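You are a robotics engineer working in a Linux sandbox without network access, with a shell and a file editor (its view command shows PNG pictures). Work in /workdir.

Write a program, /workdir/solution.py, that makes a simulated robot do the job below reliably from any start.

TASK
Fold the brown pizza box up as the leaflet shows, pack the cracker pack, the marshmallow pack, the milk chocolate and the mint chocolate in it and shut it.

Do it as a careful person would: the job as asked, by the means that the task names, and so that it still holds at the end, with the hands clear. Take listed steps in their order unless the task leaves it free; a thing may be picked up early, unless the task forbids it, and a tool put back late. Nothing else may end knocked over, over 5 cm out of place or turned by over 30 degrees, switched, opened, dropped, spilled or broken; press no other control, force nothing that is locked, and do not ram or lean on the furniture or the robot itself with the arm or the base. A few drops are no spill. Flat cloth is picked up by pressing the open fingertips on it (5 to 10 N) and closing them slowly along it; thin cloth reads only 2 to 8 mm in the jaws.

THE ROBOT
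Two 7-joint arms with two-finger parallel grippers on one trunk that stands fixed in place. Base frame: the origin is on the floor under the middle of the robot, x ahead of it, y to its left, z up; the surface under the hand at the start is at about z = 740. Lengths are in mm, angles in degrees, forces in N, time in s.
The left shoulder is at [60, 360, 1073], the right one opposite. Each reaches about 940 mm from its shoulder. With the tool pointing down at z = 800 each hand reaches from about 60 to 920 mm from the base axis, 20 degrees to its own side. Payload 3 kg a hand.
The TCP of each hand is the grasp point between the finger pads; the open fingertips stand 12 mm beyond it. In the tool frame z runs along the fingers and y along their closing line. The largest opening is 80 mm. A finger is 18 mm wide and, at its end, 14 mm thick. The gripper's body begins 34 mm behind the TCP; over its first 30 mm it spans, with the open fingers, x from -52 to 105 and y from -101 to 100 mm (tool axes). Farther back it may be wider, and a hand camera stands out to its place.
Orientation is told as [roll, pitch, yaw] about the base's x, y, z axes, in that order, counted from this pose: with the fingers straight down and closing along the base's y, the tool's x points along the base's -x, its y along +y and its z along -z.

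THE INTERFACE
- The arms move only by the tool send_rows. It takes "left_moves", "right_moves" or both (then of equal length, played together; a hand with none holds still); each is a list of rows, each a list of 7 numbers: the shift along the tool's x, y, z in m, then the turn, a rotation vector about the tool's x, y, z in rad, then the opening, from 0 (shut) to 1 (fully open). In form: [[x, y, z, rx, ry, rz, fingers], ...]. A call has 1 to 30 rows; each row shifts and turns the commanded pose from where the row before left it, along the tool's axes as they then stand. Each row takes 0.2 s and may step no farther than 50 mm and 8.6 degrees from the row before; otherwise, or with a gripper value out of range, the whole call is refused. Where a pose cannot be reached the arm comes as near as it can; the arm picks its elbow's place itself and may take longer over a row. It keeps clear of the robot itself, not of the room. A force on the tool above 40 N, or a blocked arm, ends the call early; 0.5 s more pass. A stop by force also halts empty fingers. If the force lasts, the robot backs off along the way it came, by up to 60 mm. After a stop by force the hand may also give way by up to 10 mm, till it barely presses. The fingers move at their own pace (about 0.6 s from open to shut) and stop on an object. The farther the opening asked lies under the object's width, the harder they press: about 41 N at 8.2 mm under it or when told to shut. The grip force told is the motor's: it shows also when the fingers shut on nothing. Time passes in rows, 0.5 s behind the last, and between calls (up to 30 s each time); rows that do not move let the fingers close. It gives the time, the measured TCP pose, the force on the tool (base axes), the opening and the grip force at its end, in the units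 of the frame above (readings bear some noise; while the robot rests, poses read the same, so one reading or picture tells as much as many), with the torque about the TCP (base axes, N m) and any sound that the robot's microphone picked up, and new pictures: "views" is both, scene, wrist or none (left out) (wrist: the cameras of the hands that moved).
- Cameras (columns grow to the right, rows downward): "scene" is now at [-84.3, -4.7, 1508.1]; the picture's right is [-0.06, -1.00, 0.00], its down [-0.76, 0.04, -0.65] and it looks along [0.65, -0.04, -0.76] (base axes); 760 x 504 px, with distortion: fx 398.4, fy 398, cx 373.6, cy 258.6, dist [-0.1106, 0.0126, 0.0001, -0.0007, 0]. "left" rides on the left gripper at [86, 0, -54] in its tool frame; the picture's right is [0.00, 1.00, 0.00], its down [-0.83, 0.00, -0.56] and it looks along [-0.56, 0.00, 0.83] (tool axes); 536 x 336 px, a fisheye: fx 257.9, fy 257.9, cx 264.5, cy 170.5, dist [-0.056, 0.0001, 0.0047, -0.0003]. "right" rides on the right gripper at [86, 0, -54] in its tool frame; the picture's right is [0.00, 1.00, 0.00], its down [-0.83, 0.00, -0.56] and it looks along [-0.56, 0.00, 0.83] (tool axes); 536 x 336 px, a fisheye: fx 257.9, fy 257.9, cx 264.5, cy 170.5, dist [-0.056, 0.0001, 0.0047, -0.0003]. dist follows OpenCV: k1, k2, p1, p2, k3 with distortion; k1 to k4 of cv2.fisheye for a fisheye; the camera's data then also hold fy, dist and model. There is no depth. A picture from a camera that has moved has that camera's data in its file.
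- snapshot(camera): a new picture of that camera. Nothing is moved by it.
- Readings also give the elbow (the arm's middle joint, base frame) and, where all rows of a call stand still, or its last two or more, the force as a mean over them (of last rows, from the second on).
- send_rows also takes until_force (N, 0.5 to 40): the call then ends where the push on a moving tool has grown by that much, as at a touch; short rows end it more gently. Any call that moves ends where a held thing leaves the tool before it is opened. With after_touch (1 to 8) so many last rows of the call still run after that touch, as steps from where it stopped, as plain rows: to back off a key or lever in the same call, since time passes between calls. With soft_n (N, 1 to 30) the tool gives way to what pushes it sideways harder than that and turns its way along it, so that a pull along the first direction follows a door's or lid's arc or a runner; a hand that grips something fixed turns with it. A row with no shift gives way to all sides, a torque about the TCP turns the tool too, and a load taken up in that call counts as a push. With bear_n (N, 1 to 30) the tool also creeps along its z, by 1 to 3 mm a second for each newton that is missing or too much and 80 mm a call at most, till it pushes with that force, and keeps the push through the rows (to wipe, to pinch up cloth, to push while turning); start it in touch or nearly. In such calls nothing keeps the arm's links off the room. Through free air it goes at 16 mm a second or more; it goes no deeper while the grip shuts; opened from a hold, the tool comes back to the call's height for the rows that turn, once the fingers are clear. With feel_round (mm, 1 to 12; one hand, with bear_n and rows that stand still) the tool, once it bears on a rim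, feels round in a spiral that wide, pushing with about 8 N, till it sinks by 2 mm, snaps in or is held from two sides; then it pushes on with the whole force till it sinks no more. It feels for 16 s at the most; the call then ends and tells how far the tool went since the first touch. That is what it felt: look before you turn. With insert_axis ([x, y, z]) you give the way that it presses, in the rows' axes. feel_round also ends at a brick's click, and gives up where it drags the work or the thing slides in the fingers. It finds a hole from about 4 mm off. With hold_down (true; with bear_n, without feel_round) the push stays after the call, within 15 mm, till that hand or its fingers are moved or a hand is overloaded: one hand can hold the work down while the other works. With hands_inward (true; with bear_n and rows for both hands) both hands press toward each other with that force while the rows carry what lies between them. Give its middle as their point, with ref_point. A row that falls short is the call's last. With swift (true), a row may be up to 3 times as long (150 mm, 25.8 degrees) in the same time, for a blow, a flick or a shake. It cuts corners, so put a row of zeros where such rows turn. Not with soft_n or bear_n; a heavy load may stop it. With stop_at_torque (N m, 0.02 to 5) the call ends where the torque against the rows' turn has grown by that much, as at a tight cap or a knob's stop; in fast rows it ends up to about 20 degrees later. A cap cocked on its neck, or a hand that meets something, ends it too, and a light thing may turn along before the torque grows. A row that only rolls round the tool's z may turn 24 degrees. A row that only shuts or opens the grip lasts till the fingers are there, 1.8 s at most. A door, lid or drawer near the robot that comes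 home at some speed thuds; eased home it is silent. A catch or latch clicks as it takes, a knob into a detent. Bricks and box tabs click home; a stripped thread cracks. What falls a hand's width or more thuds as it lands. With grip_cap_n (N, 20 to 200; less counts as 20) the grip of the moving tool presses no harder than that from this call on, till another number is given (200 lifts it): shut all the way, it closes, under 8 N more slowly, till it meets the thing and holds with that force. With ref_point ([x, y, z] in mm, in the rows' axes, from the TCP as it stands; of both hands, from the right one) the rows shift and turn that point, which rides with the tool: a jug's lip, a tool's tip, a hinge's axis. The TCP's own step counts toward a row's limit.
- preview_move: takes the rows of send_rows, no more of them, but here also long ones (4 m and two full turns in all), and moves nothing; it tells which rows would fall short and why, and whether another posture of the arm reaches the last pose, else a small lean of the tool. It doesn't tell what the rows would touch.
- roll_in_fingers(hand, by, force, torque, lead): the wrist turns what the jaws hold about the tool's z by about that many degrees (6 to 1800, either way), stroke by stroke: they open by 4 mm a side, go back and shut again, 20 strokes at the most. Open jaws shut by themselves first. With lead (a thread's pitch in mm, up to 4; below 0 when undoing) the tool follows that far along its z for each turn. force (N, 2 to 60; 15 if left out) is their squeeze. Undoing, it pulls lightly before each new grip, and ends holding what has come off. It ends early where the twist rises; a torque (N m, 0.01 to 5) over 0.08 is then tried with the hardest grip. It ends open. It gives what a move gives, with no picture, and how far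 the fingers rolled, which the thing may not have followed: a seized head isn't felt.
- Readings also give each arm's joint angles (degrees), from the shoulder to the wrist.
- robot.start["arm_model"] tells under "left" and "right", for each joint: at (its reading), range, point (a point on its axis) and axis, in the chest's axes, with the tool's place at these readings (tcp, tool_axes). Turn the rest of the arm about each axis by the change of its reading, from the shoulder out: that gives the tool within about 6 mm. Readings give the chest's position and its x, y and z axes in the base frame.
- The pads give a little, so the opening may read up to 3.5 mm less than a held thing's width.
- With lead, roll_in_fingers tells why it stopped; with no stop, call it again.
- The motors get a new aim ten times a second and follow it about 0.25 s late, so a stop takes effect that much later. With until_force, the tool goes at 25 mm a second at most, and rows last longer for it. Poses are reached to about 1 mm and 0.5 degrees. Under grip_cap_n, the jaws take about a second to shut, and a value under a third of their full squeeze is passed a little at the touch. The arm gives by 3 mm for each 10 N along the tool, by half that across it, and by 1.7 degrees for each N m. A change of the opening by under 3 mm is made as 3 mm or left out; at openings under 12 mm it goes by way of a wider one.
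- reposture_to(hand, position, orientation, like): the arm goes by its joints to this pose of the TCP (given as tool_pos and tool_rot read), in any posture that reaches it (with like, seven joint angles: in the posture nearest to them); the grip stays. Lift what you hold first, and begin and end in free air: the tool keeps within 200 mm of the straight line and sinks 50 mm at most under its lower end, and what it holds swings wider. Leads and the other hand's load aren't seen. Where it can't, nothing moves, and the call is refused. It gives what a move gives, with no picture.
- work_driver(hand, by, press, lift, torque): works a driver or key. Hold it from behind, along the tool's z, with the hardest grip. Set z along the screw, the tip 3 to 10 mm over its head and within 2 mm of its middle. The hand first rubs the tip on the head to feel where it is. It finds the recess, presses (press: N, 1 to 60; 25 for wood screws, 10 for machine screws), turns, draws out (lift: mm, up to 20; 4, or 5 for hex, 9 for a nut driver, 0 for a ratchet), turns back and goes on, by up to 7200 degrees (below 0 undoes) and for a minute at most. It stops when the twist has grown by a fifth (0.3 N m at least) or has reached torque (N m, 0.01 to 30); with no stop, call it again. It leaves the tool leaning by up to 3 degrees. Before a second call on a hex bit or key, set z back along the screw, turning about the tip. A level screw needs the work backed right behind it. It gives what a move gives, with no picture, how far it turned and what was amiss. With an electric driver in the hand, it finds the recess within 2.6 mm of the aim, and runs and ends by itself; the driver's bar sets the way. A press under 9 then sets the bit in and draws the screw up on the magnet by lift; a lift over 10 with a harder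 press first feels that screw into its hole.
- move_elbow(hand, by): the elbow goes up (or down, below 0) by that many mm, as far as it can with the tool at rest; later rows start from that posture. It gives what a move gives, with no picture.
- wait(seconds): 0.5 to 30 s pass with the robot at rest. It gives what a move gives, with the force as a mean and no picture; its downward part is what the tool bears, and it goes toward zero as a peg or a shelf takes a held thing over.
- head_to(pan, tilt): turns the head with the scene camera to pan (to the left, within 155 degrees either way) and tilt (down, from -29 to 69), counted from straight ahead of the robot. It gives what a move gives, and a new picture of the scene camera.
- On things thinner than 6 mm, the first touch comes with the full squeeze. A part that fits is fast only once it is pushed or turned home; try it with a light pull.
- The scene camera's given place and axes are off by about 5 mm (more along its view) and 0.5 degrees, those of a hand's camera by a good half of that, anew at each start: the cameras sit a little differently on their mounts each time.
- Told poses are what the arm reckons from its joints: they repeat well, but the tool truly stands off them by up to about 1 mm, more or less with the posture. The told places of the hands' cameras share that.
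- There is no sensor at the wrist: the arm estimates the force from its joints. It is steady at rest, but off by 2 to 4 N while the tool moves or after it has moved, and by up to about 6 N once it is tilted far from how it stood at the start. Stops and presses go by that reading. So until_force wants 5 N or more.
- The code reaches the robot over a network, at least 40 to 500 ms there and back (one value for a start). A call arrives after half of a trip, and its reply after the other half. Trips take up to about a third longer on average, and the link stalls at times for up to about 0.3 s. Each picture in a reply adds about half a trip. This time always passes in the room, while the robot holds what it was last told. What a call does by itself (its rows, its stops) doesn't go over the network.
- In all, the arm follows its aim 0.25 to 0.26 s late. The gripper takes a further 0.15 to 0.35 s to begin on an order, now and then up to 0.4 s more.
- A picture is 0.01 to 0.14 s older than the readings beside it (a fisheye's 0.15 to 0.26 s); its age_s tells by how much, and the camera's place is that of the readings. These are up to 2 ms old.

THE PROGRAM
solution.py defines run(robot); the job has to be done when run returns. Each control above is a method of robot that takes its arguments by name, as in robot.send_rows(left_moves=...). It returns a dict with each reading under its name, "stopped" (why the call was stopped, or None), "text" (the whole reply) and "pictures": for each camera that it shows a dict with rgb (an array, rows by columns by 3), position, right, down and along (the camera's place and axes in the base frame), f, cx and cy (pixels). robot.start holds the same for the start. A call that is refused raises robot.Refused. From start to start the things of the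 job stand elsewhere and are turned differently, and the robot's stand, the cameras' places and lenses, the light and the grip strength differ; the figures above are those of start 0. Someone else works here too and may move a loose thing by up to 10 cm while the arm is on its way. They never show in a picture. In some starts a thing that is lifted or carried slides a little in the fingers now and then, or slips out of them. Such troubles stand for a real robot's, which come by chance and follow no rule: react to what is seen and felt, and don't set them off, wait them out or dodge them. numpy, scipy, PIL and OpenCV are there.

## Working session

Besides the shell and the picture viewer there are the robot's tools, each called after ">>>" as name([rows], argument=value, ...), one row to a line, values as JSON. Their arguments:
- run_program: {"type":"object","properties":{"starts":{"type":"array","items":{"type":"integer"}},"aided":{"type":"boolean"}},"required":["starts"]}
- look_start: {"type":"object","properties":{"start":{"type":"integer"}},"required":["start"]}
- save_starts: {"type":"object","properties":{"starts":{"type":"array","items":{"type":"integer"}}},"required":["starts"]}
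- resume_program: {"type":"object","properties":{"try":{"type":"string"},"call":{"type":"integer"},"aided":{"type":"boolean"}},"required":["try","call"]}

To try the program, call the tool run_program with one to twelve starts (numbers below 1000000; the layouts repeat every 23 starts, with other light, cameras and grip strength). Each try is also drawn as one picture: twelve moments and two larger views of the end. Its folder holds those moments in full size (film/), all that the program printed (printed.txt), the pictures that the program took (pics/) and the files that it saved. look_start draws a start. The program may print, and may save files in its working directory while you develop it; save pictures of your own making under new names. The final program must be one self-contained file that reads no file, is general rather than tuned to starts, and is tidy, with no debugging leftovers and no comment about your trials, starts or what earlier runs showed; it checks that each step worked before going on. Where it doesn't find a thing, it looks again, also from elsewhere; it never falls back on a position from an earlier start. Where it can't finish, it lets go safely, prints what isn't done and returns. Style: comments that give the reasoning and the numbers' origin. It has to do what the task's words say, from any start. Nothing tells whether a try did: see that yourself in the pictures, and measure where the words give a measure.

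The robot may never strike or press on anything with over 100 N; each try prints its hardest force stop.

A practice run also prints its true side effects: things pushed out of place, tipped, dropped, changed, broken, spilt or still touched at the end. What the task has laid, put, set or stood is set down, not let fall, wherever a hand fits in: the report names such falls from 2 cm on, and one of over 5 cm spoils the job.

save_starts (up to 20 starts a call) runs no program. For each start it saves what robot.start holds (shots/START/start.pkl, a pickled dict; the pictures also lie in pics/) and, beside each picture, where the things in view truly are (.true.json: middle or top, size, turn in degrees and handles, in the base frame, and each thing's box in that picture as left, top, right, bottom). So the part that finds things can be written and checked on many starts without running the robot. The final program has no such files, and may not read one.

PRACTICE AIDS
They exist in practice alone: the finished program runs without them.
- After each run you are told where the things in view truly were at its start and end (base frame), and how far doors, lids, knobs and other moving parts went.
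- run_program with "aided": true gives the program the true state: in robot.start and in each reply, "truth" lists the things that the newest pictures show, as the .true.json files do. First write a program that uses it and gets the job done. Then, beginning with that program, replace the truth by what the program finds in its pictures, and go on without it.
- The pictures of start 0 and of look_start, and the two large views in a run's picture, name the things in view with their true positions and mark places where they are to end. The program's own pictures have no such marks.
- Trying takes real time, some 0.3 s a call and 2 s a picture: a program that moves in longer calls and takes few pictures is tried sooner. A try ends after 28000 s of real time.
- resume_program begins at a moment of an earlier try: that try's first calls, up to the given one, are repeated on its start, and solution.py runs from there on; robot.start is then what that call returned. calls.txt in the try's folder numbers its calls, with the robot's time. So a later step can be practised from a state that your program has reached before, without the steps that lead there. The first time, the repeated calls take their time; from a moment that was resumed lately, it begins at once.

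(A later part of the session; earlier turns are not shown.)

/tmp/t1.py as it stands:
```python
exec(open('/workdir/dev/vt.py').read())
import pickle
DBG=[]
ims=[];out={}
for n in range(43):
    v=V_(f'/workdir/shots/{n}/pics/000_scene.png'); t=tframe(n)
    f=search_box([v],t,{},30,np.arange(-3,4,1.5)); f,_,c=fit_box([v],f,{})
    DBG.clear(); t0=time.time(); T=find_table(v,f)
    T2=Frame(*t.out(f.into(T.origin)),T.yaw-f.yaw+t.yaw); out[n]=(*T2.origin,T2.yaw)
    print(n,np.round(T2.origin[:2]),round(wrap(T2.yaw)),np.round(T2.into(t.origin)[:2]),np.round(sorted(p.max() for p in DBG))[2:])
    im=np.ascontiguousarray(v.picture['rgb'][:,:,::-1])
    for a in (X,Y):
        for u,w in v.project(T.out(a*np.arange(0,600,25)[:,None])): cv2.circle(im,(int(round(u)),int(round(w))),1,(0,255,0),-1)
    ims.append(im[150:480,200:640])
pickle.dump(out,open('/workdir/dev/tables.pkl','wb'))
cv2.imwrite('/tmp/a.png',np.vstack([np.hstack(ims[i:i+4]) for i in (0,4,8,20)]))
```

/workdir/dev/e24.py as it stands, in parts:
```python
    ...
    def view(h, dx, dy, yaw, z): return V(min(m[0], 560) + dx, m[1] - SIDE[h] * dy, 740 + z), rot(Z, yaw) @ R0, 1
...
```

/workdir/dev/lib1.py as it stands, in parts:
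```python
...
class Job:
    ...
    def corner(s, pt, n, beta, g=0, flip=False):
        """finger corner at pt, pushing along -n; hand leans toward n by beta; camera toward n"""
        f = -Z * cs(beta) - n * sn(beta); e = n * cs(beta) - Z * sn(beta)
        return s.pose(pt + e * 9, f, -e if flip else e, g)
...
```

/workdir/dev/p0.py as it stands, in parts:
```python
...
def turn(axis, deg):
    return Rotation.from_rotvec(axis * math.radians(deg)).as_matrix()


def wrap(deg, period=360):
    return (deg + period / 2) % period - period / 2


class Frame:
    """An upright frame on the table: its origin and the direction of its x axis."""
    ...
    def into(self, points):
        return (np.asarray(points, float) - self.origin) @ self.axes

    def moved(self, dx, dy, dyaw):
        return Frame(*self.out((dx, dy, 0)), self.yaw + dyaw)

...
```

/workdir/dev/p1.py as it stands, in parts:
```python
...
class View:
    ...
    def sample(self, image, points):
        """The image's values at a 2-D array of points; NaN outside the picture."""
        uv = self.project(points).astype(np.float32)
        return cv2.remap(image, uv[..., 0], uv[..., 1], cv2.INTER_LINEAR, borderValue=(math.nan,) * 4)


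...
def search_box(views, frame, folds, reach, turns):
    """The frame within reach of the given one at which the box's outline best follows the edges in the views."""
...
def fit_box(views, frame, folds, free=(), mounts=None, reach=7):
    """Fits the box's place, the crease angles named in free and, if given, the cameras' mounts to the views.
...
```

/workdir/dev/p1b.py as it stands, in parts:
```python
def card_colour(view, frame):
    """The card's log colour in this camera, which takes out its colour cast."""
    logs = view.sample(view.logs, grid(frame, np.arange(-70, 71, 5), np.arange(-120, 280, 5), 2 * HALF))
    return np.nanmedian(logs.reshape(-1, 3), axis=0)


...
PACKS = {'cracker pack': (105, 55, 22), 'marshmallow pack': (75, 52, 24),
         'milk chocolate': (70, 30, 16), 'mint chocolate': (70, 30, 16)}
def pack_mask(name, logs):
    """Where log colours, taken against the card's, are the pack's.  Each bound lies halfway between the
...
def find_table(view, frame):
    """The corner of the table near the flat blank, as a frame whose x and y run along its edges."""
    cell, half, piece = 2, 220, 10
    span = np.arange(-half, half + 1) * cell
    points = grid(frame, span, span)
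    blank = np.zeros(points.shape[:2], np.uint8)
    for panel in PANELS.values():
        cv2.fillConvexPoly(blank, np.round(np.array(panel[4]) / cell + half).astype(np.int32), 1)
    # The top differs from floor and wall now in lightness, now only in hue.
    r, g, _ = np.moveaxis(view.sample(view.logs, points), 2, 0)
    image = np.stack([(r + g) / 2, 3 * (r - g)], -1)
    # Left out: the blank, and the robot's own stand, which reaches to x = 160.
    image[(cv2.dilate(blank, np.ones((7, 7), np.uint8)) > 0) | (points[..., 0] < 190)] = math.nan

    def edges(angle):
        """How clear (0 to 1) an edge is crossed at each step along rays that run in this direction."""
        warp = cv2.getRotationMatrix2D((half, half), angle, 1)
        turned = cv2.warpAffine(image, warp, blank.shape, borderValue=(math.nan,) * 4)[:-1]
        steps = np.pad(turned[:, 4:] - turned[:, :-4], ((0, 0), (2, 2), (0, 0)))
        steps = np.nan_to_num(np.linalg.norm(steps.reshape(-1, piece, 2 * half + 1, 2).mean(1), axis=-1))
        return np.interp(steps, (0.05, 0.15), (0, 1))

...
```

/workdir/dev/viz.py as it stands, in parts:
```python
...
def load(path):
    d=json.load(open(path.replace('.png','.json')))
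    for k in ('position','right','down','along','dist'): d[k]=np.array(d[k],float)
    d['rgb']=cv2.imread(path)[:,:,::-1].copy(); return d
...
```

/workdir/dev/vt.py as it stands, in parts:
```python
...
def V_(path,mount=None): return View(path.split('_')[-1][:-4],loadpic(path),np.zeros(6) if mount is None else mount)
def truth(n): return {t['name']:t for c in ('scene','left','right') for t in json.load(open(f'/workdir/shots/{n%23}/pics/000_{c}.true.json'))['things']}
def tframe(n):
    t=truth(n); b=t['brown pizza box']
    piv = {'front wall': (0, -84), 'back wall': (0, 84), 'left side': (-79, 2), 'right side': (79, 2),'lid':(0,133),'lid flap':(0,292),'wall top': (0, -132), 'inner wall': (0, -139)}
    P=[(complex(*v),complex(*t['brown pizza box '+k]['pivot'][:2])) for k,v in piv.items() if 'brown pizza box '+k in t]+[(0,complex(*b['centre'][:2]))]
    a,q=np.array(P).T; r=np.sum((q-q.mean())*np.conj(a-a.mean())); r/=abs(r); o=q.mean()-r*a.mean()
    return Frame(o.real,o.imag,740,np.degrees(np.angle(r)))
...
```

```bash
cd /workdir; python3 - <<'E'
s=open('dev/p1b.py').read()
i=s.index('    def edges(angle):')
s=s[:i]+'''    def steps(angle):
        """The contrast at each step along rays, 20 mm wide, that run in this direction."""
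        warp = cv2.getRotationMatrix2D((half, half), angle, 1)
        turned = cv2.warpAffine(image, warp, blank.shape, borderValue=(math.nan,) * 4)[:-1]
        change = np.pad(turned[:, 4:] - turned[:, :-4], ((0, 0), (2, 2), (0, 0)))
        return np.linalg.norm(change.reshape(-1, piece, 2 * half + 1, 2).mean(1), axis=-1).clip(0, 0.4)

    def strength(angle):
        return np.nansum(steps(angle), 0) ** 3

    # All long lines in sight, of the top, its frame and the floor's boards, run along the table's edges.
    angle = max(np.arange(0, 90, 1.0), key=lambda a: np.sum(strength(a) + strength(a + 90)))
    near = slice(half + 40, half + 170)         # the edges are sought 80 to 340 mm from the box's middle
    angle = max(angle + np.arange(0, 360, 90), key=lambda a: strength(a)[near].max() * strength(a + 90)[near].max())
    rays, offsets = (steps(angle)[:, near], steps(angle + 90)[::-1, near]), [40, 40]
    for k in (0, 1, 0, 1):
        # The top is smooth, so its edge is the first line that most of the rays on it cross.
        on_top = np.ma.masked_invalid(rays[k][:(half + offsets[1 - k]) // piece])
        profile = np.where(on_top.count(0) >= 6, np.ma.median(on_top, 0).filled(0), 0)
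        first = np.argmax(profile > 0.09)
        DBG.append(profile)
        if profile[first] <= 0.09:
            return None
        offsets[k] = 40 + first + profile[first:first + 4].argmax()
    return frame.moved(0, 0, angle).moved(offsets[0] * cell, offsets[1] * cell, 180)
'''
open('dev/p1b.py','w').write(s)
E
sed -i 's/    T2=Frame/    if T is None: print(n,None); ims.append(ims[-1]); continue\n    T2=Frame/; s/np.round(sorted(p.max() for p in DBG))\[2:\]/np.round([p[:max(1,np.argmax(p>0.09)-2)].max() for p in DBG[2:]]+[p[np.argmax(p>0.09):][:4].max() for p in DBG[2:]],2)/' /tmp/t1.py
python3 /tmp/t1.py | awk '{a[$1%23]=a[$1%23] " | " $0} END{for(i=0;i<23;i++)print a[i]}'
```

```text
 | 0 [254. -81.] -45 [180. 146.] [0.07 0.05 0.4  0.39] | 23 [250. -82.] -45 [182. 150.] [0.08 0.03 0.4  0.4 ]
 | 1 [ 323. -149.] -46 [162. 150.] [0.07 0.05 0.4  0.4 ] | 24 [ 365. -105.] -46 [164.  90.] [0.07 0.02 0.4  0.28]
 | 2 [ 374. -113.] -45 [136.  90.] [0.05 0.04 0.14 0.11] | 25 [ 374. -113.] -45 [136.  90.] [0.05 0.03 0.11 0.13]
 | 3 [ 372. -204.] -46 [ 92. 162.] [0.08 0.07 0.14 0.4 ] | 26 [ 377. -207.] -46 [ 86. 160.] [0.05 0.06 0.15 0.36]
 | 4 [385.  43.] -44 [208. 114.] [0.06 0.04 0.4  0.13] | 27 [387.  61.] -45 [218. 104.] [0.06 0.04 0.4  0.19]
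 | 5 [ 385. -148.] -44 [ 80. 140.] [0.1  0.07 0.1  0.32] | 28 [ 379. -134.] -45 [ 92. 136.] [0.08 0.   0.1  0.39]
 | 6 [ 283. -319.] -1 [146. 114.] [0.07 0.03 0.4  0.22] | 29 [ 276. -375.] -1 [152. 170.] [0.06 0.05 0.4  0.33]
 | 7 [ 311. -150.] -45 [ 86. 148.] [0.1  0.03 0.11 0.4 ] | 30 [ 315. -151.] -45 [ 82. 146.] [0.1  0.02 0.1  0.33]
 | 8 [289. -52.] -45 [218. 184.] [0.08 0.04 0.4  0.28] | 31 [ 362. -126.] -45 [114. 186.] [0.04 0.04 0.11 0.23]
 | 9 [ 319. -150.] -46 [158. 164.] [0.07 0.03 0.4  0.4 ] | 32 [ 324. -152.] -46 [152. 162.] [0.06 0.03 0.4  0.4 ]
 | 10 [329. 100.] -90 [264. 176.] [0.08 0.09 0.13 0.26] | 33 [425.  91.] -90 [254.  80.] [0.06 0.11 0.09 0.11]
 | 11 [ 323. -149.] -46 [252. 138.] [0.07 0.04 0.4  0.4 ] | 34 [ 327. -150.] -46 [248. 136.] [0.06 0.04 0.4  0.4 ]
 | 12 [ 277. -182.] -45 [146. 244.] [0.07 0.07 0.1  0.4 ] | 35 [ 216. -118.] -45 [234. 242.] [0.07 0.05 0.4  0.4 ]
 | 13 [254. -86.] -45 [224. 182.] [0.09 0.03 0.4  0.26] | 36 [251. -89.] -45 [224. 186.] [0.07 0.04 0.4  0.3 ]
 | 14 [321. -81.] -45 [166. 184.] [0.07 0.05 0.4  0.37] | 37 [323. -82.] -45 [164. 184.] [0.06 0.03 0.4  0.38]
 | 15 [ 366. -127.] -45 [ 84. 130.] [0.09 0.04 0.09 0.4 ] | 38 [ 362. -123.] -45 [ 90. 130.] [0.05 0.04 0.14 0.38]
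 | 16 [283. -42.] -46 [178. 190.] [0.08 0.04 0.4  0.34] | 39 [335. -95.] -45 [108. 188.] [0.06 0.05 0.1  0.27]
 | 17 [ 337. -324.] 0 [108. 184.] [0.07 0.04 0.4  0.33] | 40 [ 335. -328.] 0 [110. 188.] [0.05 0.05 0.4  0.32]
 | 18 [ 289. -118.] -45 [148. 178.] [0.06 0.03 0.4  0.4 ] | 41 [ 288. -117.] -45 [150. 178.] [0.07 0.04 0.4  0.37]
 | 19 [323. -83.] -45 [178. 180.] [0.07 0.04 0.4  0.4 ] | 42 [327. -85.] -45 [174. 178.] [0.09 0.03 0.4  0.27]
 | 20 [250. -81.] -45 [190. 184.] [0.07 0.03 0.4  0.37]
 | 21 [ 357. -117.] -45 [162. 140.] [0.08 0.04 0.4  0.4 ]
 | 22 [ 384. -376.] 0 [120. 188.] [0.05 0.05 0.4  0.33]
```

```bash
cd /workdir; sed -i 's/profile > 0.09/profile > 0.18/; s/<= 0.09/<= 0.18/; s/on_top.count(0) >= 6/on_top.count(0) >= 9/' dev/p1b.py; sed -i 's/0\.09/0.18/g' /tmp/t1.py;  python3 /tmp/t1.py | awk '{a[$1%23]=a[$1%23] " | " $0} END{for(i=0;i<23;i++)print a[i]}'
```

```text
 | 0 [252. -82.] -45 [180. 148.] [0.07 0.03 0.4  0.4 ] | 23 [250. -82.] -45 [182. 150.] [0.08 0.05 0.4  0.4 ]
 | 1 [ 323. -149.] -46 [162. 150.] [0.07 0.08 0.4  0.4 ] | 24 [ 322. -147.] -46 [164. 150.] [0.07 0.06 0.4  0.4 ]
 | 2 [250. -85.] -45 [244. 158.] [0.14 0.07 0.4  0.4 ] | 25 [254. -83.] -45 [242. 154.] [0.11 0.14 0.4  0.4 ]
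 | 3 [ 367. -200.] -46 [ 98. 162.] [0.14 0.07 0.2  0.4 ] | 26 [ 286. -114.] -46 [216. 160.] [0.15 0.05 0.4  0.4 ]
 | 4 [364.  21.] -44 [208. 144.] [0.06 0.11 0.4  0.4 ] | 27 [357.  32.] -45 [218. 146.] [0.06 0.06 0.4  0.4 ]
 | 5 [289. -49.] -44 [218. 136.] [0.12 0.05 0.4  0.4 ] | 28 [287. -42.] -45 [222. 136.] [0.1  0.04 0.4  0.4 ]
 | 6 [ 282. -373.] -1 [146. 168.] [0.07 0.06 0.4  0.35] | 29 [ 276. -377.] -1 [152. 172.] [0.06 0.05 0.4  0.36]
 | 7 [251. -91.] -45 [170. 148.] [0.14 0.05 0.4  0.4 ] | 30 [251. -91.] -45 [170. 148.] [0.16 0.07 0.4  0.4 ]
 | 8 [287. -53.] -45 [218. 186.] [0.08 0.03 0.4  0.29] | 31 [285. -53.] -45 [220. 188.] [0.11 0.04 0.4  0.29]
 | 9 [ 319. -150.] -46 [158. 164.] [0.07 0.03 0.4  0.4 ] | 32 [ 324. -152.] -46 [152. 162.] [0.06 0.04 0.4  0.4 ]
 | 10 None | 33 None
 | 11 [ 323. -149.] -46 [252. 138.] [0.07 0.05 0.4  0.4 ] | 34 [ 327. -150.] -46 [248. 136.] [0.06 0.06 0.4  0.4 ]
 | 12 [ 215. -120.] -45 [234. 244.] [0.1  0.06 0.4  0.4 ] | 35 [ 216. -118.] -45 [234. 242.] [0.07 0.05 0.4  0.4 ]
 | 13 [251. -89.] -45 [224. 186.] [0.09 0.04 0.4  0.4 ] | 36 [250. -91.] -45 [224. 188.] [0.07 0.05 0.4  0.4 ]
 | 14 [320. -82.] -45 [166. 186.] [0.07 0.04 0.4  0.39] | 37 [321. -84.] -45 [164. 186.] [0.06 0.03 0.4  0.4 ]
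 | 15 [288. -49.] -45 [194. 130.] [0.11 0.04 0.4  0.4 ] | 38 [287. -50.] -45 [194. 132.] [0.14 0.04 0.4  0.4 ]
 | 16 [283. -42.] -46 [178. 190.] [0.08 0.03 0.4  0.34] | 39 [288. -54.] -45 [170. 192.] [0.1  0.03 0.4  0.3 ]
 | 17 [ 337. -326.] 0 [108. 186.] [0.07 0.04 0.4  0.34] | 40 [ 335. -328.] 0 [110. 188.] [0.05 0.05 0.4  0.32]
 | 18 [ 289. -118.] -45 [148. 178.] [0.06 0.03 0.4  0.4 ] | 41 [ 286. -118.] -45 [150. 180.] [0.07 0.04 0.4  0.4 ]
 | 19 [323. -83.] -45 [178. 180.] [0.07 0.04 0.4  0.4 ] | 42 [324. -87.] -45 [174. 182.] [0.09 0.03 0.4  0.4 ]
 | 20 [249. -82.] -45 [190. 186.] [0.07 0.04 0.4  0.4 ]
 | 21 [ 357. -117.] -45 [162. 140.] [0.08 0.04 0.4  0.4 ]
 | 22 [ 384. -378.] 0 [120. 190.] [0.05 0.05 0.4  0.35]
```

```bash
cd /workdir; python3 - <<'E'
s=open('dev/p1b.py').read()
i=s.index('    def strength(angle):')
s=s[:i]+'''    def corner(angle):
        """The top is smooth, so its edge is the first line, 80 to 340 mm out, that two thirds of the rays on
        it cross.  Its contrast is 0.25 or more; packs and shadows that happen to line up give up to 0.12."""
        rays, offsets = (steps(angle), steps(angle + 90)[::-1]), [40, 40]
        for k in (0, 1, 0, 1):
            on_top = rays[k][:(half + offsets[1 - k]) // piece, half + 40:half + 170]
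            count = np.isfinite(on_top).sum(0)
            profile = np.where(count >= 8, np.sort(on_top, 0)[count // 3, np.arange(len(count))], 0)
            first = np.argmax(profile > 0.17)
            DBG.append(profile)
            if profile[first] <= 0.17:
                return None
            offsets[k] = 40 + first + profile[first:first + 4].argmax()
        return frame.moved(0, 0, angle).moved(offsets[0] * cell, offsets[1] * cell, 180)

    # All long lines in sight, of the top, its frame and the floor's boards, run along the table's edges.
    angle = max(np.arange(0, 90, 1.0), key=lambda a: sum(np.sum(np.nansum(steps(a + b), 0) ** 3) for b in (0, 90)))
    corners = [c for c in map(corner, angle + np.arange(0, 360, 90)) if c]
    return min(corners, key=lambda c: c.origin[0], default=None)
'''
open('dev/p1b.py','w').write(s)
E
sed -i 's/0\.18/0.17/g; s/,np.round(\[p\[:max.*$/,[round(float(p[:max(1,np.argmax(p>0.17)-2)].max()),2) if p.max()>0.17 else "-" for p in DBG],round(float(min(p[np.argmax(p>0.17):][:4].max() for p in DBG if p.max()>0.17)),2))/' /tmp/t1.py;  python3 /tmp/t1.py | tr -d "'" | awk '{a[$1%23]=a[$1%23] " | " $0} END{for(i=0;i<23;i++)print a[i]}'
```

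```text
 | 0 [251. -81.] -45 [182. 148.] [0.03, -, 0.09, -, -, 0.06, 0.04, 0.06, 0.04] 0.26 | 23 [247. -82.] -45 [184. 152.] [0.1, -, 0.17, -, -, 0.07, 0.04, 0.07, 0.04] 0.18
 | 1 [ 321. -149.] -46 [164. 152.] [0.11, -, 0.07, -, -, 0.06, 0.06, 0.06, 0.06] 0.21 | 24 [ 322. -147.] -46 [164. 150.] [0.1, -, 0.05, -, -, 0.06, 0.05, 0.06, 0.05] 0.17
 | 2 [250. -85.] -45 [244. 158.] [0.06, -, -, -, 0.1, 0.05, 0.1, 0.05] 0.4 | 25 [253. -82.] -45 [244. 154.] [0.03, -, -, -, 0.08, 0.03, 0.08, 0.03] 0.4
 | 3 [ 285. -116.] -46 [216. 162.] [0.05, -, 0.4, -, -, 0.13, 0.04, 0.1, 0.04] 0.38 | 26 [ 285. -116.] -46 [216. 162.] [0.05, -, 0.2, -, -, 0.14, 0.03, 0.11, 0.03] 0.2
 | 4 [361.  21.] -44 [210. 146.] [0.12, -, 0.14, -, -, 0.06, 0.04, 0.05, 0.04] 0.21 | 27 [357.  32.] -45 [218. 146.] [0.16, -, 0.13, -, -, 0.05, 0.04, 0.05, 0.04] 0.21
 | 5 [286. -52.] -44 [218. 140.] [0.07, -, 0.08, -, -, 0.09, 0.04, 0.09, 0.04] 0.32 | 28 [286. -40.] -45 [224. 136.] [0.05, -, 0.09, -, -, 0.08, 0.03, 0.08, 0.03] 0.4
 | 6 [ 282. -373.] -1 [146. 168.] [-, 0.24, -, -, 0.06, 0.03, 0.06, 0.03] 0.24 | 29 [ 276. -377.] -1 [152. 172.] [-, 0.2, -, -, 0.05, 0.04, 0.05, 0.04] 0.2
 | 7 [250. -92.] -45 [170. 150.] [0.07, -, -, 0.08, 0.07, 0.08, 0.07, 0.0, -] 0.29 | 30 [250. -92.] -45 [170. 150.] [0.1, -, -, 0.06, 0.05, 0.06, 0.05, 0.0, -] 0.24
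 | 8 [286. -55.] -45 [218. 188.] [-, -, 0.06, 0.03, 0.06, 0.03, 0.06, -] 0.29 | 31 [283. -55.] -45 [220. 190.] [0.09, -, -, 0.07, 0.05, 0.06, 0.05, 0.06, -] 0.18
 | 9 [ 319. -150.] -46 [158. 164.] [0.09, -, 0.16, -, -, 0.06, 0.02, 0.06, 0.02] 0.33 | 32 [ 324. -152.] -46 [152. 162.] [0.09, -, 0.12, -, -, 0.06, 0.03, 0.05, 0.03] 0.18
 | 10 None | 33 None
 | 11 [ 322. -147.] -46 [254. 138.] [0.04, 0.08, 0.04, 0.08, -, -, 0.06, 0.03, 0.05, 0.03] 0.27 | 34 [ 325. -147.] -46 [252. 136.] [0.04, -, -, -, 0.09, 0.03, 0.05, 0.03] 0.4
 | 12 [ 215. -120.] -45 [234. 244.] [0.04, -, -, -, 0.1, 0.05, 0.06, 0.05] 0.4 | 35 [ 216. -118.] -45 [234. 242.] [0.03, -, -, -, 0.08, 0.03, 0.04, 0.03] 0.4
 | 13 [251. -89.] -45 [224. 186.] [0.08, -, 0.38, -, -, 0.07, 0.06, 0.05, 0.06] 0.33 | 36 [247. -91.] -45 [226. 190.] [0.05, -, 0.14, -, -, 0.06, 0.04, 0.05, 0.04] 0.4
 | 14 [321. -81.] -45 [166. 184.] [-, -, 0.07, 0.03, 0.07, 0.03, 0.11, -] 0.25 | 37 [321. -84.] -45 [164. 186.] [0.14, -, -, 0.05, 0.02, 0.05, 0.02, 0.12, -] 0.19
 | 15 [285. -49.] -45 [196. 132.] [0.07, -, -, 0.1, 0.03, 0.1, 0.03, 0.12, -] 0.21 | 38 [287. -48.] -45 [196. 130.] [0.14, -, -, 0.13, 0.03, 0.13, 0.03, 0.08, -] 0.18
 | 16 [281. -45.] -46 [178. 194.] [0.06, -, 0.08, -, -, 0.07, 0.03, 0.06, 0.02] 0.22 | 39 [286. -55.] -45 [170. 194.] [0.07, -, 0.08, -, -, 0.1, 0.04, 0.09, 0.04] 0.23
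 | 17 [ 337. -324.] 0 [108. 184.] [-, 0.05, -, -, 0.06, 0.04, 0.06, 0.04] 0.25 | 40 [ 333. -328.] 0 [112. 188.] [-, 0.07, -, -, 0.04, 0.04, 0.03, 0.04] 0.2
 | 18 [ 288. -119.] -45 [148. 180.] [0.12, -, -, 0.06, 0.02, 0.06, 0.02, 0.06, -] 0.17 | 41 [ 286. -118.] -45 [150. 180.] [-, -, 0.07, 0.03, 0.06, 0.03, 0.07, -] 0.36
 | 19 [323. -83.] -45 [178. 180.] [0.13, -, 0.06, -, -, 0.07, 0.03, 0.05, 0.03] 0.24 | 42 [323. -86.] -45 [176. 182.] [0.09, -, 0.1, -, -, 0.08, 0.09, 0.07, 0.09] 0.32
 | 20 [249. -82.] -45 [190. 186.] [0.1, -, 0.17, -, -, 0.06, 0.03, 0.05, 0.03] 0.23
 | 21 [ 356. -119.] -45 [162. 142.] [0.15, -, 0.05, -, -, 0.08, 0.03, 0.08, 0.03] 0.21
 | 22 [ 384. -378.] 0 [120. 190.] [0.04, -, -, 0.04, 0.04, 0.04, 0.04, -] 0.18
```

```bash
cd /workdir; cat > /tmp/t3.py <<'E'
exec(open('/workdir/dev/vt.py').read())
DBG=[]
for n in (10,33):
    v=V_(f'/workdir/shots/{n}/pics/000_scene.png'); t=tframe(n)
    f=search_box([v],t,{},30,np.arange(-3,4,1.5)); f,_,c=fit_box([v],f,{})
    DBG.clear(); find_table(v,f)
    for p in DBG: print(n,80+2*p.argmax(),p.max().round(2),p[38:50])
E
python3 /tmp/t3.py
```

```text
10 164 0.07 [0.02 0.04 0.06 0.07 0.07 0.06 0.05 0.02 0.02 0.01 0.01 0.01]
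10 82 0.36 [0.01 0.01 0.01 0.   0.01 0.01 0.01 0.01 0.01 0.01 0.01 0.01]
10 142 0.1 [0.03 0.03 0.03 0.03 0.03 0.03 0.04 0.03 0.04 0.02 0.01 0.01]
10 264 0.11 [0.02 0.03 0.02 0.02 0.03 0.02 0.03 0.03 0.03 0.02 0.02 0.02]
10 166 0.4 [0.06 0.04 0.03 0.05 0.2  0.4  0.4  0.4  0.4  0.4  0.23 0.17]
10 164 0.13 [0.02 0.05 0.09 0.11 0.13 0.12 0.12 0.08 0.06 0.04 0.03 0.02]
33 164 0.05 [0.02 0.03 0.04 0.04 0.05 0.04 0.03 0.03 0.03 0.02 0.01 0.02]
33 80 0.39 [0.01 0.01 0.01 0.01 0.01 0.01 0.01 0.01 0.01 0.01 0.01 0.01]
33 144 0.15 [0.04 0.05 0.03 0.03 0.04 0.04 0.05 0.04 0.03 0.03 0.03 0.02]
33 276 0.06 [0.02 0.02 0.03 0.03 0.04 0.03 0.03 0.03 0.03 0.02 0.02 0.02]
33 166 0.4 [0.02 0.02 0.03 0.05 0.24 0.4  0.4  0.4  0.4  0.4  0.26 0.15]
33 164 0.16 [0.04 0.07 0.1  0.14 0.16 0.15 0.13 0.1  0.05 0.04 0.04 0.03]
```

```bash
cd /workdir; python3 - <<'E'
s=open('dev/p1b.py').read()
s=s.replace('''    r, g, _ = np.moveaxis(view.sample(view.logs, points), 2, 0)
    image = np.stack([(r + g) / 2, 3 * (r - g)], -1)
    # Left out: the blank, and the robot's own stand, which reaches to x = 160.
    image[(cv2.dilate(blank, np.ones((7, 7), np.uint8)) > 0) | (points[..., 0] < 190)] = math.nan
''','''    logs = view.sample(view.logs, points) - card_colour(view, frame)
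    image = logs @ np.array([(0.5, 3), (0.5, -3), (0, 0)], np.float32)
    # Left out: the blank, the packs with their shadows, and the robot's own stand, which reaches to x = 160.
    packs = np.any([pack_mask(name, logs) for name in PACKS], 0).astype(np.uint8)
    packs = cv2.dilate(cv2.erode(packs, np.ones((4, 4), np.uint8)), np.ones((25, 25), np.uint8))
    image[(cv2.dilate(blank, np.ones((7, 7), np.uint8)) + packs > 0) | (points[..., 0] < 190)] = math.nan
''').replace('0.17','0.11').replace("Its contrast is 0.25 or more; packs and shadows that happen to line up give up to 0.12.","The wood's grain stays below the bound.")
open('dev/p1b.py','w').write(s)
E
sed -i 's/0\.17/0.11/g' /tmp/t1.py;  python3 /tmp/t1.py | tr -d "'" | awk '{a[$1%23]=a[$1%23] " | " $0} END{for(i=0;i<23;i++)print a[i]}'
```

```text
 | 0 [252. -82.] -45 [180. 148.] [0.03, -, 0.09, -, -, 0.05, 0.04, 0.05, 0.04] 0.26 | 23 [248. -81.] -45 [184. 150.] [0.09, -, 0.17, -, -, 0.05, 0.03, 0.05, 0.03] 0.18
 | 1 [ 321. -149.] -46 [164. 152.] [0.11, 0.08, 0.11, 0.08, 0.07, -, -, 0.06, 0.05, 0.06, 0.05] 0.12 | 24 [ 322. -147.] -46 [164. 150.] [0.1, 0.07, 0.1, 0.07, 0.03, -, -, 0.06, 0.04, 0.06, 0.04] 0.13
 | 2 [250. -85.] -45 [244. 158.] [0.06, -, -, -, 0.08, 0.05, 0.07, 0.05] 0.36 | 25 [253. -82.] -45 [244. 154.] [0.03, 0.08, 0.04, 0.08, -, -, 0.08, 0.03, 0.08, 0.03] 0.12
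 | 3 [ 285. -116.] -46 [216. 162.] [0.05, -, 0.4, -, -, 0.06, 0.04, 0.05, 0.04] 0.38 | 26 [ 285. -116.] -46 [216. 162.] [0.05, -, 0.2, -, -, 0.05, 0.03, 0.05, 0.03] 0.2
 | 4 [361.  21.] -44 [210. 146.] [0.09, -, 0.11, -, -, 0.06, 0.04, 0.06, 0.04] 0.12 | 27 [357.  32.] -45 [218. 146.] [0.05, -, 0.09, -, -, 0.07, 0.04, 0.05, 0.04] 0.13
 | 5 [288. -50.] -44 [218. 138.] [0.07, -, 0.08, -, -, 0.07, 0.04, 0.06, 0.04] 0.22 | 28 [286. -40.] -45 [224. 136.] [0.05, -, 0.09, -, -, 0.08, 0.03, 0.08, 0.03] 0.4
 | 6 [ 282. -373.] -1 [146. 168.] [0.03, -, 0.24, -, -, 0.06, 0.03, 0.06, 0.03] 0.13 | 29 [ 276. -377.] -1 [152. 172.] [0.04, 0.05, 0.04, 0.05, 0.2, -, -, 0.05, 0.04, 0.05, 0.04] 0.12
 | 7 [250. -92.] -45 [170. 150.] [0.07, -, -, 0.04, 0.03, 0.04, 0.03, 0.0, -] 0.29 | 30 [251. -91.] -45 [170. 148.] [0.1, -, -, 0.04, 0.02, 0.04, 0.02, 0.0, -] 0.24
 | 8 [287. -53.] -45 [218. 186.] [0.08, -, -, 0.06, 0.02, 0.04, 0.02, 0.06, -] 0.13 | 31 [285. -53.] -45 [220. 188.] [0.09, -, -, 0.06, 0.03, 0.04, 0.03, 0.06, -] 0.18
 | 9 [ 319. -150.] -46 [158. 164.] [0.09, -, 0.07, -, -, 0.07, 0.02, 0.06, 0.02] 0.16 | 32 [ 324. -152.] -46 [152. 162.] [0.09, -, 0.12, -, -, 0.06, 0.03, 0.05, 0.03] 0.12
 | 10 [ 332. -325.] -1 [172. 164.] [-, 0.04, -, -, 0.05, 0.03, 0.06, 0.03] 0.12 | 33 [ 340. -328.] 0 [166. 164.] [-, 0.39, -, -, 0.05, 0.04, 0.05, 0.04] 0.16
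 | 11 [ 322. -147.] -46 [254. 138.] [0.04, 0.07, 0.04, 0.07, -, -, 0.06, 0.03, 0.05, 0.03] 0.27 | 34 [ 325. -159.] -45 [246. 140.] [0.04, -, -, -, 0.05, 0.03, 0.05, 0.03] 0.31
 | 12 [ 215. -120.] -45 [234. 244.] [0.04, -, -, -, 0.05, 0.05, 0.05, 0.05] 0.4 | 35 [ 216. -118.] -45 [234. 242.] [0.03, -, -, -, 0.04, 0.03, 0.04, 0.03] 0.4
 | 13 [251. -89.] -45 [224. 186.] [0.08, -, 0.38, -, -, 0.07, 0.03, 0.04, 0.03] 0.33 | 36 [248. -89.] -45 [226. 188.] [0.05, -, 0.14, -, -, 0.06, 0.03, 0.05, 0.03] 0.33
 | 14 [321. -81.] -45 [166. 184.] [0.14, -, -, 0.09, 0.03, 0.08, 0.03, 0.05, -] 0.14 | 37 [323. -82.] -45 [164. 184.] [0.14, -, -, 0.07, 0.02, 0.06, 0.02, 0.04, -] 0.19
 | 15 [285. -49.] -45 [196. 132.] [0.07, -, -, 0.06, 0.03, 0.06, 0.03, 0.07, -] 0.12 | 38 [287. -48.] -45 [196. 130.] [0.14, -, -, 0.07, 0.03, 0.07, 0.03, 0.08, -] 0.14
 | 16 [281. -42.] -46 [180. 192.] [0.06, -, 0.08, -, -, 0.07, 0.03, 0.06, 0.03] 0.22 | 39 [288. -54.] -45 [170. 192.] [0.07, -, 0.08, -, -, 0.09, 0.02, 0.08, 0.02] 0.23
 | 17 [ 337. -324.] 0 [108. 184.] [-, 0.03, -, -, 0.06, 0.03, 0.06, 0.03] 0.25 | 40 [ 333. -328.] 0 [112. 188.] [-, 0.05, -, -, 0.04, 0.04, 0.03, 0.04] 0.2
 | 18 [ 289. -118.] -45 [148. 178.] [0.08, -, -, 0.06, 0.02, 0.06, 0.02, 0.06, -] 0.12 | 41 [ 286. -118.] -45 [150. 180.] [0.08, -, -, 0.07, 0.03, 0.06, 0.03, 0.07, -] 0.13
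 | 19 [323. -83.] -45 [178. 180.] [0.05, -, 0.06, -, -, 0.07, 0.03, 0.05, 0.03] 0.22 | 42 [324. -85.] -45 [176. 180.] [0.09, -, 0.1, -, -, 0.08, 0.03, 0.07, 0.03] 0.3
 | 20 [250. -81.] -45 [190. 184.] [0.1, -, 0.16, -, -, 0.06, 0.03, 0.05, 0.03] 0.17
 | 21 [ 357. -117.] -45 [162. 140.] [0.09, -, 0.05, -, -, 0.06, 0.03, 0.08, 0.03] 0.15
 | 22 [ 384. -378.] 0 [120. 190.] [0.04, -, -, 0.04, 0.04, 0.04, 0.04, -] 0.18
```

```bash
cd /workdir; sed -i 's/> 0.11/> 0.1/; s/<= 0.11/<= 0.1/; /DBG.append/d' dev/p1b.py; cat > /tmp/t4.py <<'E'
exec(open('/workdir/dev/vt.py').read())
import pickle; T=pickle.load(open('/workdir/dev/tables.pkl','rb'))
for n in range(23):
    t=truth(n); F=Frame(*T[n]); b=tframe(n)
    L=t['leaflet']
    print(n,np.round(F.origin[:2]),round(F.yaw),'box',np.round(F.into(b.origin)[:2]),round(wrap(b.yaw-F.yaw)),'leaf',np.round(F.into(L['centre'])),round(wrap(L['yaw']-F.yaw)), L['size'] if n==0 else '', *[(np.round(F.into(t[k]['centre'])[:2]).astype(int).tolist()) for k in PACKS])
print(L)
E
python3 /tmp/t4.py
```

```text
0 [252. -82.] 315 box [180. 148.] -91 leaf [671. 264. 133.] -87 [420.0, 193.0, 265.0] [276, 509] [45, 364] [145, 497] [134, 325]Traceback (most recent call last):
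  File "/tmp/t4.py", line 5, in <module>
    L=t['leaflet']
      ~^^^^^^^^^^^
KeyError: 'leaflet'
```

```bash
cd /workdir; sed -i "s/L=t\['leaflet'\]/L=t.get('leaflet') or dict(centre=F.origin,yaw=0,size=0)/" /tmp/t4.py; python3 /tmp/t4.py; grep -h -i leaflet runs/043*/calls.txt | head -2
```

```text
0 [252. -82.] 315 box [180. 148.] -91 leaf [671. 264. 133.] -87 [420.0, 193.0, 265.0] [276, 509] [45, 364] [145, 497] [134, 325]
1 [ 321. -149.] 314 box [164. 152.] -90 leaf [0. 0. 0.] 46  [323, 475] [184, 380] [281, 386] [81, 505]
2 [250. -85.] 315 box [244. 158.] -91 leaf [0. 0. 0.] 45  [373, 381] [253, 381] [115, 401] [61, 536]
3 [ 285. -116.] 314 box [216. 162.] -95 leaf [0. 0. 0.] 46  [352, 426] [232, 459] [136, 532] [108, 432]
4 [361.  21.] 316 box [210. 146.] -105 leaf [0. 0. 0.] 44  [318, 415] [208, 458] [435, 274] [97, 337]
5 [288. -50.] 316 box [218. 138.] -104 leaf [0. 0. 0.] 44  [436, 387] [277, 378] [155, 357] [119, 493]
6 [ 282. -373.] 359 box [146. 168.] -95 leaf [0. 0. 0.] 1  [362, 549] [199, 417] [333, 451] [333, 370]
7 [250. -92.] 315 box [170. 150.] -71 leaf [0. 0. 0.] 45  [142, 392] [374, 423] [93, 521] [62, 385]
8 [287. -53.] 315 box [218. 186.] -87 leaf [0. 0. 0.] 45  [60, 419] [278, 401] [165, 435] [242, 522]
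9 [ 319. -150.] 314 box [158. 164.] -99 leaf [0. 0. 0.] 46  [432, 412] [311, 420] [145, 340] [84, 463]
10 [ 332. -325.] 359 box [172. 164.] -112 leaf [0. 0. 0.] 1  [485, 403] [363, 465] [210, 352] [190, 449]
11 [ 322. -147.] 314 box [254. 138.] -127 leaf [0. 0. 0.] 46  [294, 487] [96, 424] [382, 387] [281, 361]
12 [ 215. -120.] 315 box [234. 244.] -94 leaf [0. 0. 0.] 45  [353, 493] [240, 437] [97, 502] [72, 398]
13 [251. -89.] 315 box [224. 186.] -97 leaf [673. 254. 133.] -90  [379, 427] [264, 401] [131, 476] [69, 377]
14 [321. -81.] 315 box [166. 184.] -85 leaf [0. 0. 0.] 45  [372, 432] [222, 421] [190, 524] [95, 526]
15 [285. -49.] 315 box [196. 132.] -65 leaf [0. 0. 0.] 45  [323, 478] [102, 492] [108, 351] [204, 374]
16 [281. -42.] 314 box [180. 192.] -92 leaf [0. 0. 0.] 46  [254, 388] [281, 567] [26, 321] [111, 444]
17 [ 337. -324.] 360 box [108. 184.] -92 leaf [0. 0. 0.] 0  [413, 391] [144, 482] [268, 369] [102, 377]
18 [ 289. -118.] 315 box [148. 178.] -74 leaf [0. 0. 0.] 45  [403, 385] [220, 485] [113, 440] [116, 555]
19 [323. -83.] 315 box [178. 180.] -108 leaf [0. 0. 0.] 45  [353, 391] [276, 540] [230, 406] [147, 439]
20 [250. -81.] 315 box [190. 184.] -96 leaf [0. 0. 0.] 45  [323, 567] [167, 445] [386, 357] [73, 462]
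21 [ 357. -117.] 315 box [162. 140.] -106 leaf [0. 0. 0.] 45  [440, 361] [185, 438] [238, 314] [69, 363]
22 [ 384. -378.] 360 box [120. 190.] -77 leaf [0. 0. 0.] 0  [428, 409] [200, 531] [71, 468] [192, 387]
{'centre': array([ 383.96, -377.77,  740.  ]), 'yaw': 0, 'size': 0}
```

```bash
cd /workdir
cat > /tmp/t5.py <<'E'
exec(open('/workdir/dev/vt.py').read())
import itertools
SH={h:vec(60,-360*SIDE[h],1073) for h in HANDS}
def st(h,p,R):
    z=R[:,2]; v=p-210*z-SH[h]; a=v@z; r=v-a*z
    ang=math.degrees(math.atan2(np.cross(-r,R[:,0])@z,-r@R[:,0]))
    return math.hypot(a,np.linalg.norm(r)-88), (SIDE[h]*ang+225)%360-225
for n in range(23):
    T=truth(n)
    for name,(L,W,H) in PACKS.items():
        t=T[name]; P=Frame(*t['centre'][:2],740,t['yaw'])
        d={h:np.linalg.norm((P.origin-SH[h])[:2]) for h in HANDS}
        if d['left']<780: continue
        best={}
        for h,q,b,lam,sk,cam,ins in itertools.product(HANDS,range(4),(0,15,25,35,45),(0,10,-10),(0,15,-15),(1,-1),(99,14,6)):
            l,w=(L,W) if q%2==0 else (W,L)
            if w>76 or (w>60 and (sk or lam)) or (cam<0 and b>25): continue
            F=P.moved(0,0,90*q).moved(-max(0,l/2-ins-abs(w/2*math.tan(math.radians(sk)))),0,sk)
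            R=F.axes@turn(X,lam)@turn(Y,-b)@np.diag([cam,-cam,-1.])
            tipz=3+9*sin(b)+abs(sin(lam))*(w/2+20)
            p=F.out((0,0,tipz+12*cos(b)))
            s,j=st(h,p,R)
            if not -197<j<107: continue
            k=('long' if w>60 else 'plain' if not(sk or lam) else 'skew')
            if s<best.get(k,(999,))[0]: best[k]=(round(s),h[0],b,lam,sk,cam,ins,round(j))
        if best['plain'][0]>700: print(n,name[:5],round(d['left']),round(d['right']),best)
E
python3 /tmp/t5.py | tr -d "' "; python3 -c "
import json;print([t for t in json.load(open('/workdir/shots/0/pics/000_scene.true.json'))['things'] if 'pack' in t['name']])"
```

```text
1crack922883{plain:(736,l,25,0,0,-1,6,-33),skew:(710,l,45,10,15,1,6,-196)}
4crack861937{plain:(702,l,45,0,0,1,6,-98),skew:(672,l,45,-10,-15,1,6,-109)}
4marsh787955{plain:(705,l,0,0,0,1,6,-92),skew:(659,l,35,-10,-15,1,99,-87),long:(601,l,45,0,0,1,6,-191)}
11crack899885{plain:(716,l,25,0,0,-1,6,-37),skew:(695,l,35,10,15,1,6,-196)}
14crack922889{plain:(742,l,25,0,0,-1,6,-40),skew:(725,l,45,10,-15,1,6,104)}
16marsh847969{plain:(764,l,15,0,0,1,14,88),skew:(717,l,35,10,15,1,99,89),long:(658,l,45,0,0,1,6,-168)}
18crack927818{plain:(702,r,35,0,0,1,6,92),skew:(656,r,45,-10,-15,1,6,92)}
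19crack893844{plain:(716,r,45,0,0,1,6,90),skew:(674,r,45,-10,-15,1,6,96)}
19marsh880959{plain:(753,l,45,0,0,1,6,91),skew:(712,l,45,10,15,1,6,98),long:(695,l,45,0,0,1,6,-131)}
20crack866934{plain:(716,l,45,0,0,1,6,96),skew:(682,l,45,10,15,1,6,104)}
[{'name': 'cracker pack', 'centre': [808.0, 79.0, 751.0], 'size': [105.0, 55.0, 22.0], 'yaw': 35.0, 'tilt': 0, 'foot_top_z': [740.0, 762.0], 'box': [311, 184, 348, 216]}, {'name': 'marshmallow pack', 'centre': [543.0, 141.0, 752.0], 'size': [75.0, 52.0, 24.0], 'yaw': 55.0, 'tilt': 0, 'foot_top_z': [740.0, 764.0], 'box': [284, 256, 321, 287]}]
```

```bash
cd /workdir; python3 - <<'E'
s=open('/tmp/t5.py').read()
s=s.replace("return math.hypot(a,np.linalg.norm(r)-88), (SIDE[h]*ang+225)%360-225","""j=(SIDE[h]*ang+225)%360-225; off=j-np.clip(j,-203,113); r=np.linalg.norm(r)
    return math.sqrt(a*a+r*r+88*88-2*88*r*cos(off)), j""").replace("if not -197<j<107: continue","").replace("(0,10,-10),(0,15,-15)","(0,),(0,12,-12,25,-25)").replace("'skew')","'skew%d'%abs(sk))").replace("(0,15,25,35,45)","(0,15,25,35,45,55)")
open('/tmp/t5.py','w').write(s)
E
python3 /tmp/t5.py | tr -d "' "
```

```text
1crack922883{plain:(708,l,55,0,0,1,6,117),skew12:(713,l,45,0,12,1,6,-209),skew25:(718,l,45,0,25,1,6,-181)}
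4marsh787955{plain:(705,l,0,0,0,1,6,-92),skew12:(689,l,35,0,-12,1,99,-90),skew25:(664,l,55,0,-25,1,99,-87),long:(601,l,45,0,0,1,6,-191)}
14crack922889{plain:(713,l,55,0,0,1,6,110),skew12:(715,l,55,0,12,1,6,127),skew25:(720,l,45,0,25,1,6,-193)}
16marsh847969{plain:(764,l,15,0,0,1,14,88),skew12:(747,l,35,0,12,1,99,92),skew25:(720,l,55,0,25,1,99,89),long:(658,l,45,0,0,1,6,-168)}
18crack927818{plain:(702,r,35,0,0,1,6,92),skew12:(678,r,55,0,-12,1,6,88),skew25:(657,r,55,0,-25,1,6,96)}
19crack893844{plain:(716,r,45,0,0,1,6,90),skew12:(693,r,55,0,-12,1,6,91),skew25:(674,r,55,0,-25,1,6,100)}
19marsh880959{plain:(753,l,45,0,0,1,6,91),skew12:(730,l,55,0,12,1,6,93),skew25:(712,l,55,0,25,1,6,102),long:(691,l,55,0,0,1,6,-117)}
20crack866934{plain:(715,l,55,0,0,1,6,89),skew12:(695,l,55,0,12,1,6,96),skew25:(683,l,55,0,25,1,6,107)}
```

```bash
cd /workdir; sed -i 's/(0,15,25,35,45,55)/(0,15,25,35,45)/; s/(99,14,6)/(99,14,6,0)/; s/(0,),(0,12,-12,25,-25)/(0,10,-10),(0,12,-12,25,-25)/; s/else .skew%d.%abs(sk))/else "lam" if lam else "skew%d"%abs(sk))/; s/if best\[.plain.\]\[0\]>700/if best["plain"][0]>695/' /tmp/t5.py; python3 /tmp/t5.py | tr -d "' "; grep -i -m3 -A6 preview runs/*/printed.txt | head -30
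```

```text
1crack922883{plain:(710,l,45,0,0,1,0,131),skew12:(708,l,45,0,12,1,0,-209),skew25:(713,l,45,0,25,1,0,-182),lam:(703,l,45,10,0,1,0,132)}
4crack861937{plain:(700,l,45,0,0,1,0,-98),skew12:(684,l,45,0,-12,1,0,-109),skew25:(675,l,45,0,-25,1,0,-123),lam:(667,l,45,-10,-25,1,0,-123)}
4marsh787955{plain:(705,l,0,0,0,1,6,-92),skew12:(689,l,35,0,-12,1,99,-90),skew25:(664,l,45,0,-25,1,99,-94),lam:(645,l,45,-10,-25,1,99,-88),long:(596,l,45,0,0,1,0,-191)}
14crack922889{plain:(714,l,45,0,0,1,0,123),skew12:(714,l,45,0,12,1,0,-219),skew25:(715,l,45,0,25,1,0,-194),lam:(706,l,45,10,0,1,0,122)}
16marsh847969{plain:(764,l,15,0,0,1,14,88),skew12:(747,l,35,0,12,1,99,92),skew25:(721,l,45,0,25,1,99,96),lam:(702,l,45,10,25,1,99,90),long:(652,l,45,0,0,1,0,-168)}
18crack927818{plain:(701,r,35,0,0,1,0,91),skew12:(678,r,45,0,-12,1,0,95),skew25:(659,r,45,0,-25,1,0,106),lam:(645,r,45,-10,-25,1,0,102)}
19crack893844{plain:(715,r,45,0,0,1,0,89),skew12:(693,r,45,0,-12,1,0,99),skew25:(677,r,45,0,-25,1,0,110),lam:(664,r,45,-10,-25,1,0,107)}
19marsh880959{plain:(752,l,45,0,0,1,0,91),skew12:(731,l,45,0,12,1,0,100),skew25:(714,l,45,0,25,1,0,113),lam:(703,l,45,10,25,1,0,109),long:(690,l,45,0,0,1,0,-131)}
20crack866934{plain:(714,l,45,0,0,1,0,95),skew12:(696,l,45,0,12,1,0,105),skew25:(685,l,45,0,25,1,0,119),lam:(675,l,45,10,25,1,0,117)}
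21crack1015883{plain:(696,r,45,0,0,1,0,-108),skew12:(687,r,45,0,12,1,0,-121),skew25:(685,r,45,0,25,1,0,-140),lam:(678,r,45,10,12,1,0,-120)}
```

```bash
cd /workdir; cat runs/*/printed.txt | grep -E "SHORT|STOP" | cut -c1-420 | awk '{k=substr($0,1,14) length($0); if(!(k in s)){s[k]=1; print}}' | head -30; head -5 runs/041*/calls.txt | cut -c1-300; grep -h -A22 "^time_s" runs/*/printed.txt | head -40 | cut -c1-250
```

```text
   STOP stopped in row 4 (left hand): the force on the tool passed its limit at 40 N (the readings are from after the stop) (hand on the other arm); the commanded pose is now the measured one
   STOP stopped in row 5 (right hand): the force on the tool passed its limit at 40 N (the readings are from after the stop); the commanded pose is now the measured one
   STOP stopped in row 6 (left hand): the force on the tool changed by as much as was asked; the commanded pose now li
   STOP row 9 (right hand): F changed by as much as was asked; the commanded pose now lies on the row's line, as far along as the tool got
   STOP row 5 (right hand): F changed by as much as was asked; the commanded pose now lies on the row's line, as far along as the tool got
   STOP row 4 (right hand): F changed by as much as was asked; the commanded pose now lies on the row's line, as far along as the tool got
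   STOP row 6 (left hand): F passed its limit at 40 N (); the commanded pose is now the measured one
   STOP row 3 (left hand): F passed its limit at 40 N (); the commanded pose is now the measured one
   STOP row 24 (left hand): F passed its limit at 41 N (); the commanded pose is now the measured one
   STOP row 2 (right hand): F passed its limit at 46 N (); the commanded pose is now the measured one
   STOP row 10 (left hand): F passed its limit at 49 N () (hand on the other arm); the commanded pose is now the measured one
   STOP row 4 (left hand): F passed its limit at 40 N (); the commanded pose is now the measured one
   STOP row 9 (left hand): F passed its limit at 43 N (); the commanded pose is now the measured one
   SHORT 4 ['right hand out of reach, approached as far as the arm can: row 12 (row 12: joint 4, 7 at its end (1 is at the shoulder); short by 5.0 mm and 2.0 degrees)']
   SHORT 41 ['right hand out of reach, approached as far as the arm can: row 12 (row 12: the arm would meet the other arm; short by 3.0 mm and 4.0 degrees)']
   SHORT 22 ['left hand out of reach, approached as far as the arm can: row 16 (row 16: the arm would meet the other arm; short by 4.0 mm and 6.0 degrees)']
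   SHORT 76 ['right hand out of reach, approached as far as the arm can: row 3 (row 3: the arm would meet the other arm; short by 2.0 mm and 3.0 degrees)']
   SHORT 54 ['right hand out of reach, approached as far as the arm can: row 1 (row 1: the arm would meet the other arm; short by 5.0 mm and 8.0 degrees)']
   STOP row 2 (left hand): the arm was blocked (hand on something outside); the commanded pose is now the measured one
   STOP row 3 (right hand): F passed its limit at 40 N (); the commanded pose is now the measured one
   SHORT 46 ['left hand out of reach, approached as far as the arm can: row 1 (row 1: the arm would meet the other arm; short by 19.0 mm and 0.0 degrees)']
   SHORT 312 ['left hand out of reach, approached as far as the arm can: row 1 (row 1: the arm would meet the other arm; short by 25.0 mm and 7.0 degrees)']
   SHORT 40 ['left hand out of reach, approached as far as the arm can: row 7 (row 7: the arm would meet the other arm; short by 4.0 mm and 1.0 degrees)']
   SHORT 17 []
   SHORT 7 ['left hand out of reach, approached as far as the arm can: row 1 (row 1: the arm would meet the other arm; short by 4.0 mm and 7.0 degrees)']
   STOP row 5 (right hand): F passed its limit at 40 N (); the commanded pose is now the measured one
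   STOP row 4 (right hand): F passed its limit at 40 N (); the commanded pose is now the measured one
   SHORT 14 []
   STOP row 1 (left hand): the held thing left the tool; the commanded pose is now the measured one
   SHORT 8 ['left hand out of reach, approached as far as the arm can: row 5 (row 5: the arm would meet the other arm; short by 3.0 mm and 1.0 degrees)']
1 2.1 s reposture_to
2 4.8 s reposture_to
3 6.0 s send_rows
4 7.0 s send_rows
5 8.4 s send_rows
time_s: 20.2
left_tool_pos: [587.4, 282.9, 1059.2]
left_tool_rot: [0.0, 0.0, 0.0]
left_contact_force: [1.9, 2.6, 0.9]
left_moment: [-0.29, 0.3, 0.0]
left_opening: 79.9
left_grip_force: 0.0
left_joint angles: [5.8, -1.8, 2.5, 122.5, 0.1, 59.3, 8.3]
left_elbow: [132.1, 348.9, 1391.1]
right_tool_pos: [657.7, -357.2, 847.4]
right_tool_rot: [0.3, 34.1, -45.8]
right_contact_force: [0.1, 0.0, -1.2]
right_moment: [0.37, 0.31, 0.34]
right_opening: 79.9
right_grip_force: 0.1
right_joint angles: [-6.3, 40.4, 0.2, 92.1, 21.8, 75.9, 29.0]
right_elbow: [326.1, -388.9, 1260.0]
right joints allow a turn about the tool's z of: [100.0, -280.0]
chest position: [0.1, -0.0, 1072.9]
chest axes: [[1.0, 0.0, -0.0001], [0.0, 1.0, -0.0001], [0.0001, 0.0001, 1.0]]
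head pan, tilt: [-3.4, 49.5]
{'name': 'leaflet', 'centre': [912.0, -374.0, 873.0], 'size': [420.0, 193.0, 265.0], 'yaw': -132.0, 'tilt': 0, 'foot_top_z': [740.0, 1005.0]}
[ 815.2 -286.8  985. ] [ 815.1 -286.2  984.7] [ -0.  -28.7 -42. ] [0.1, -28.7, -42.0]
--
time_s: 442.8
left_tool_pos: [387.0, 59.9, 896.6]
left_tool_rot: [0.0, -45.1, -89.9]
left_contact_force: [-0.8, -0.2, 0.2]
left_moment: [0.1, 0.13, 0.0]
left_opening: 30.4
left_grip_force: 0.0
left_joint angles: [-57.2, 44.1, 77.9, 161.4, -13.5, -4.4, -64.7]
left_elbow: [254.1, 511.0, 1287.9]
right_tool_pos: [439.1, -105.2, 799.5]
right_tool_rot: [0.1, 0.0, -179.9]
right_contact_force: [-0.5, -1.5, 2.2]
right_moment: [0.14, 0.03, 0.07]
right_opening: 0.0
right_grip_force: 17.1
right_joint angles: [-26.3, 32.5, 52.3, 140.3, -55.9, 30.9, -107.0]
```

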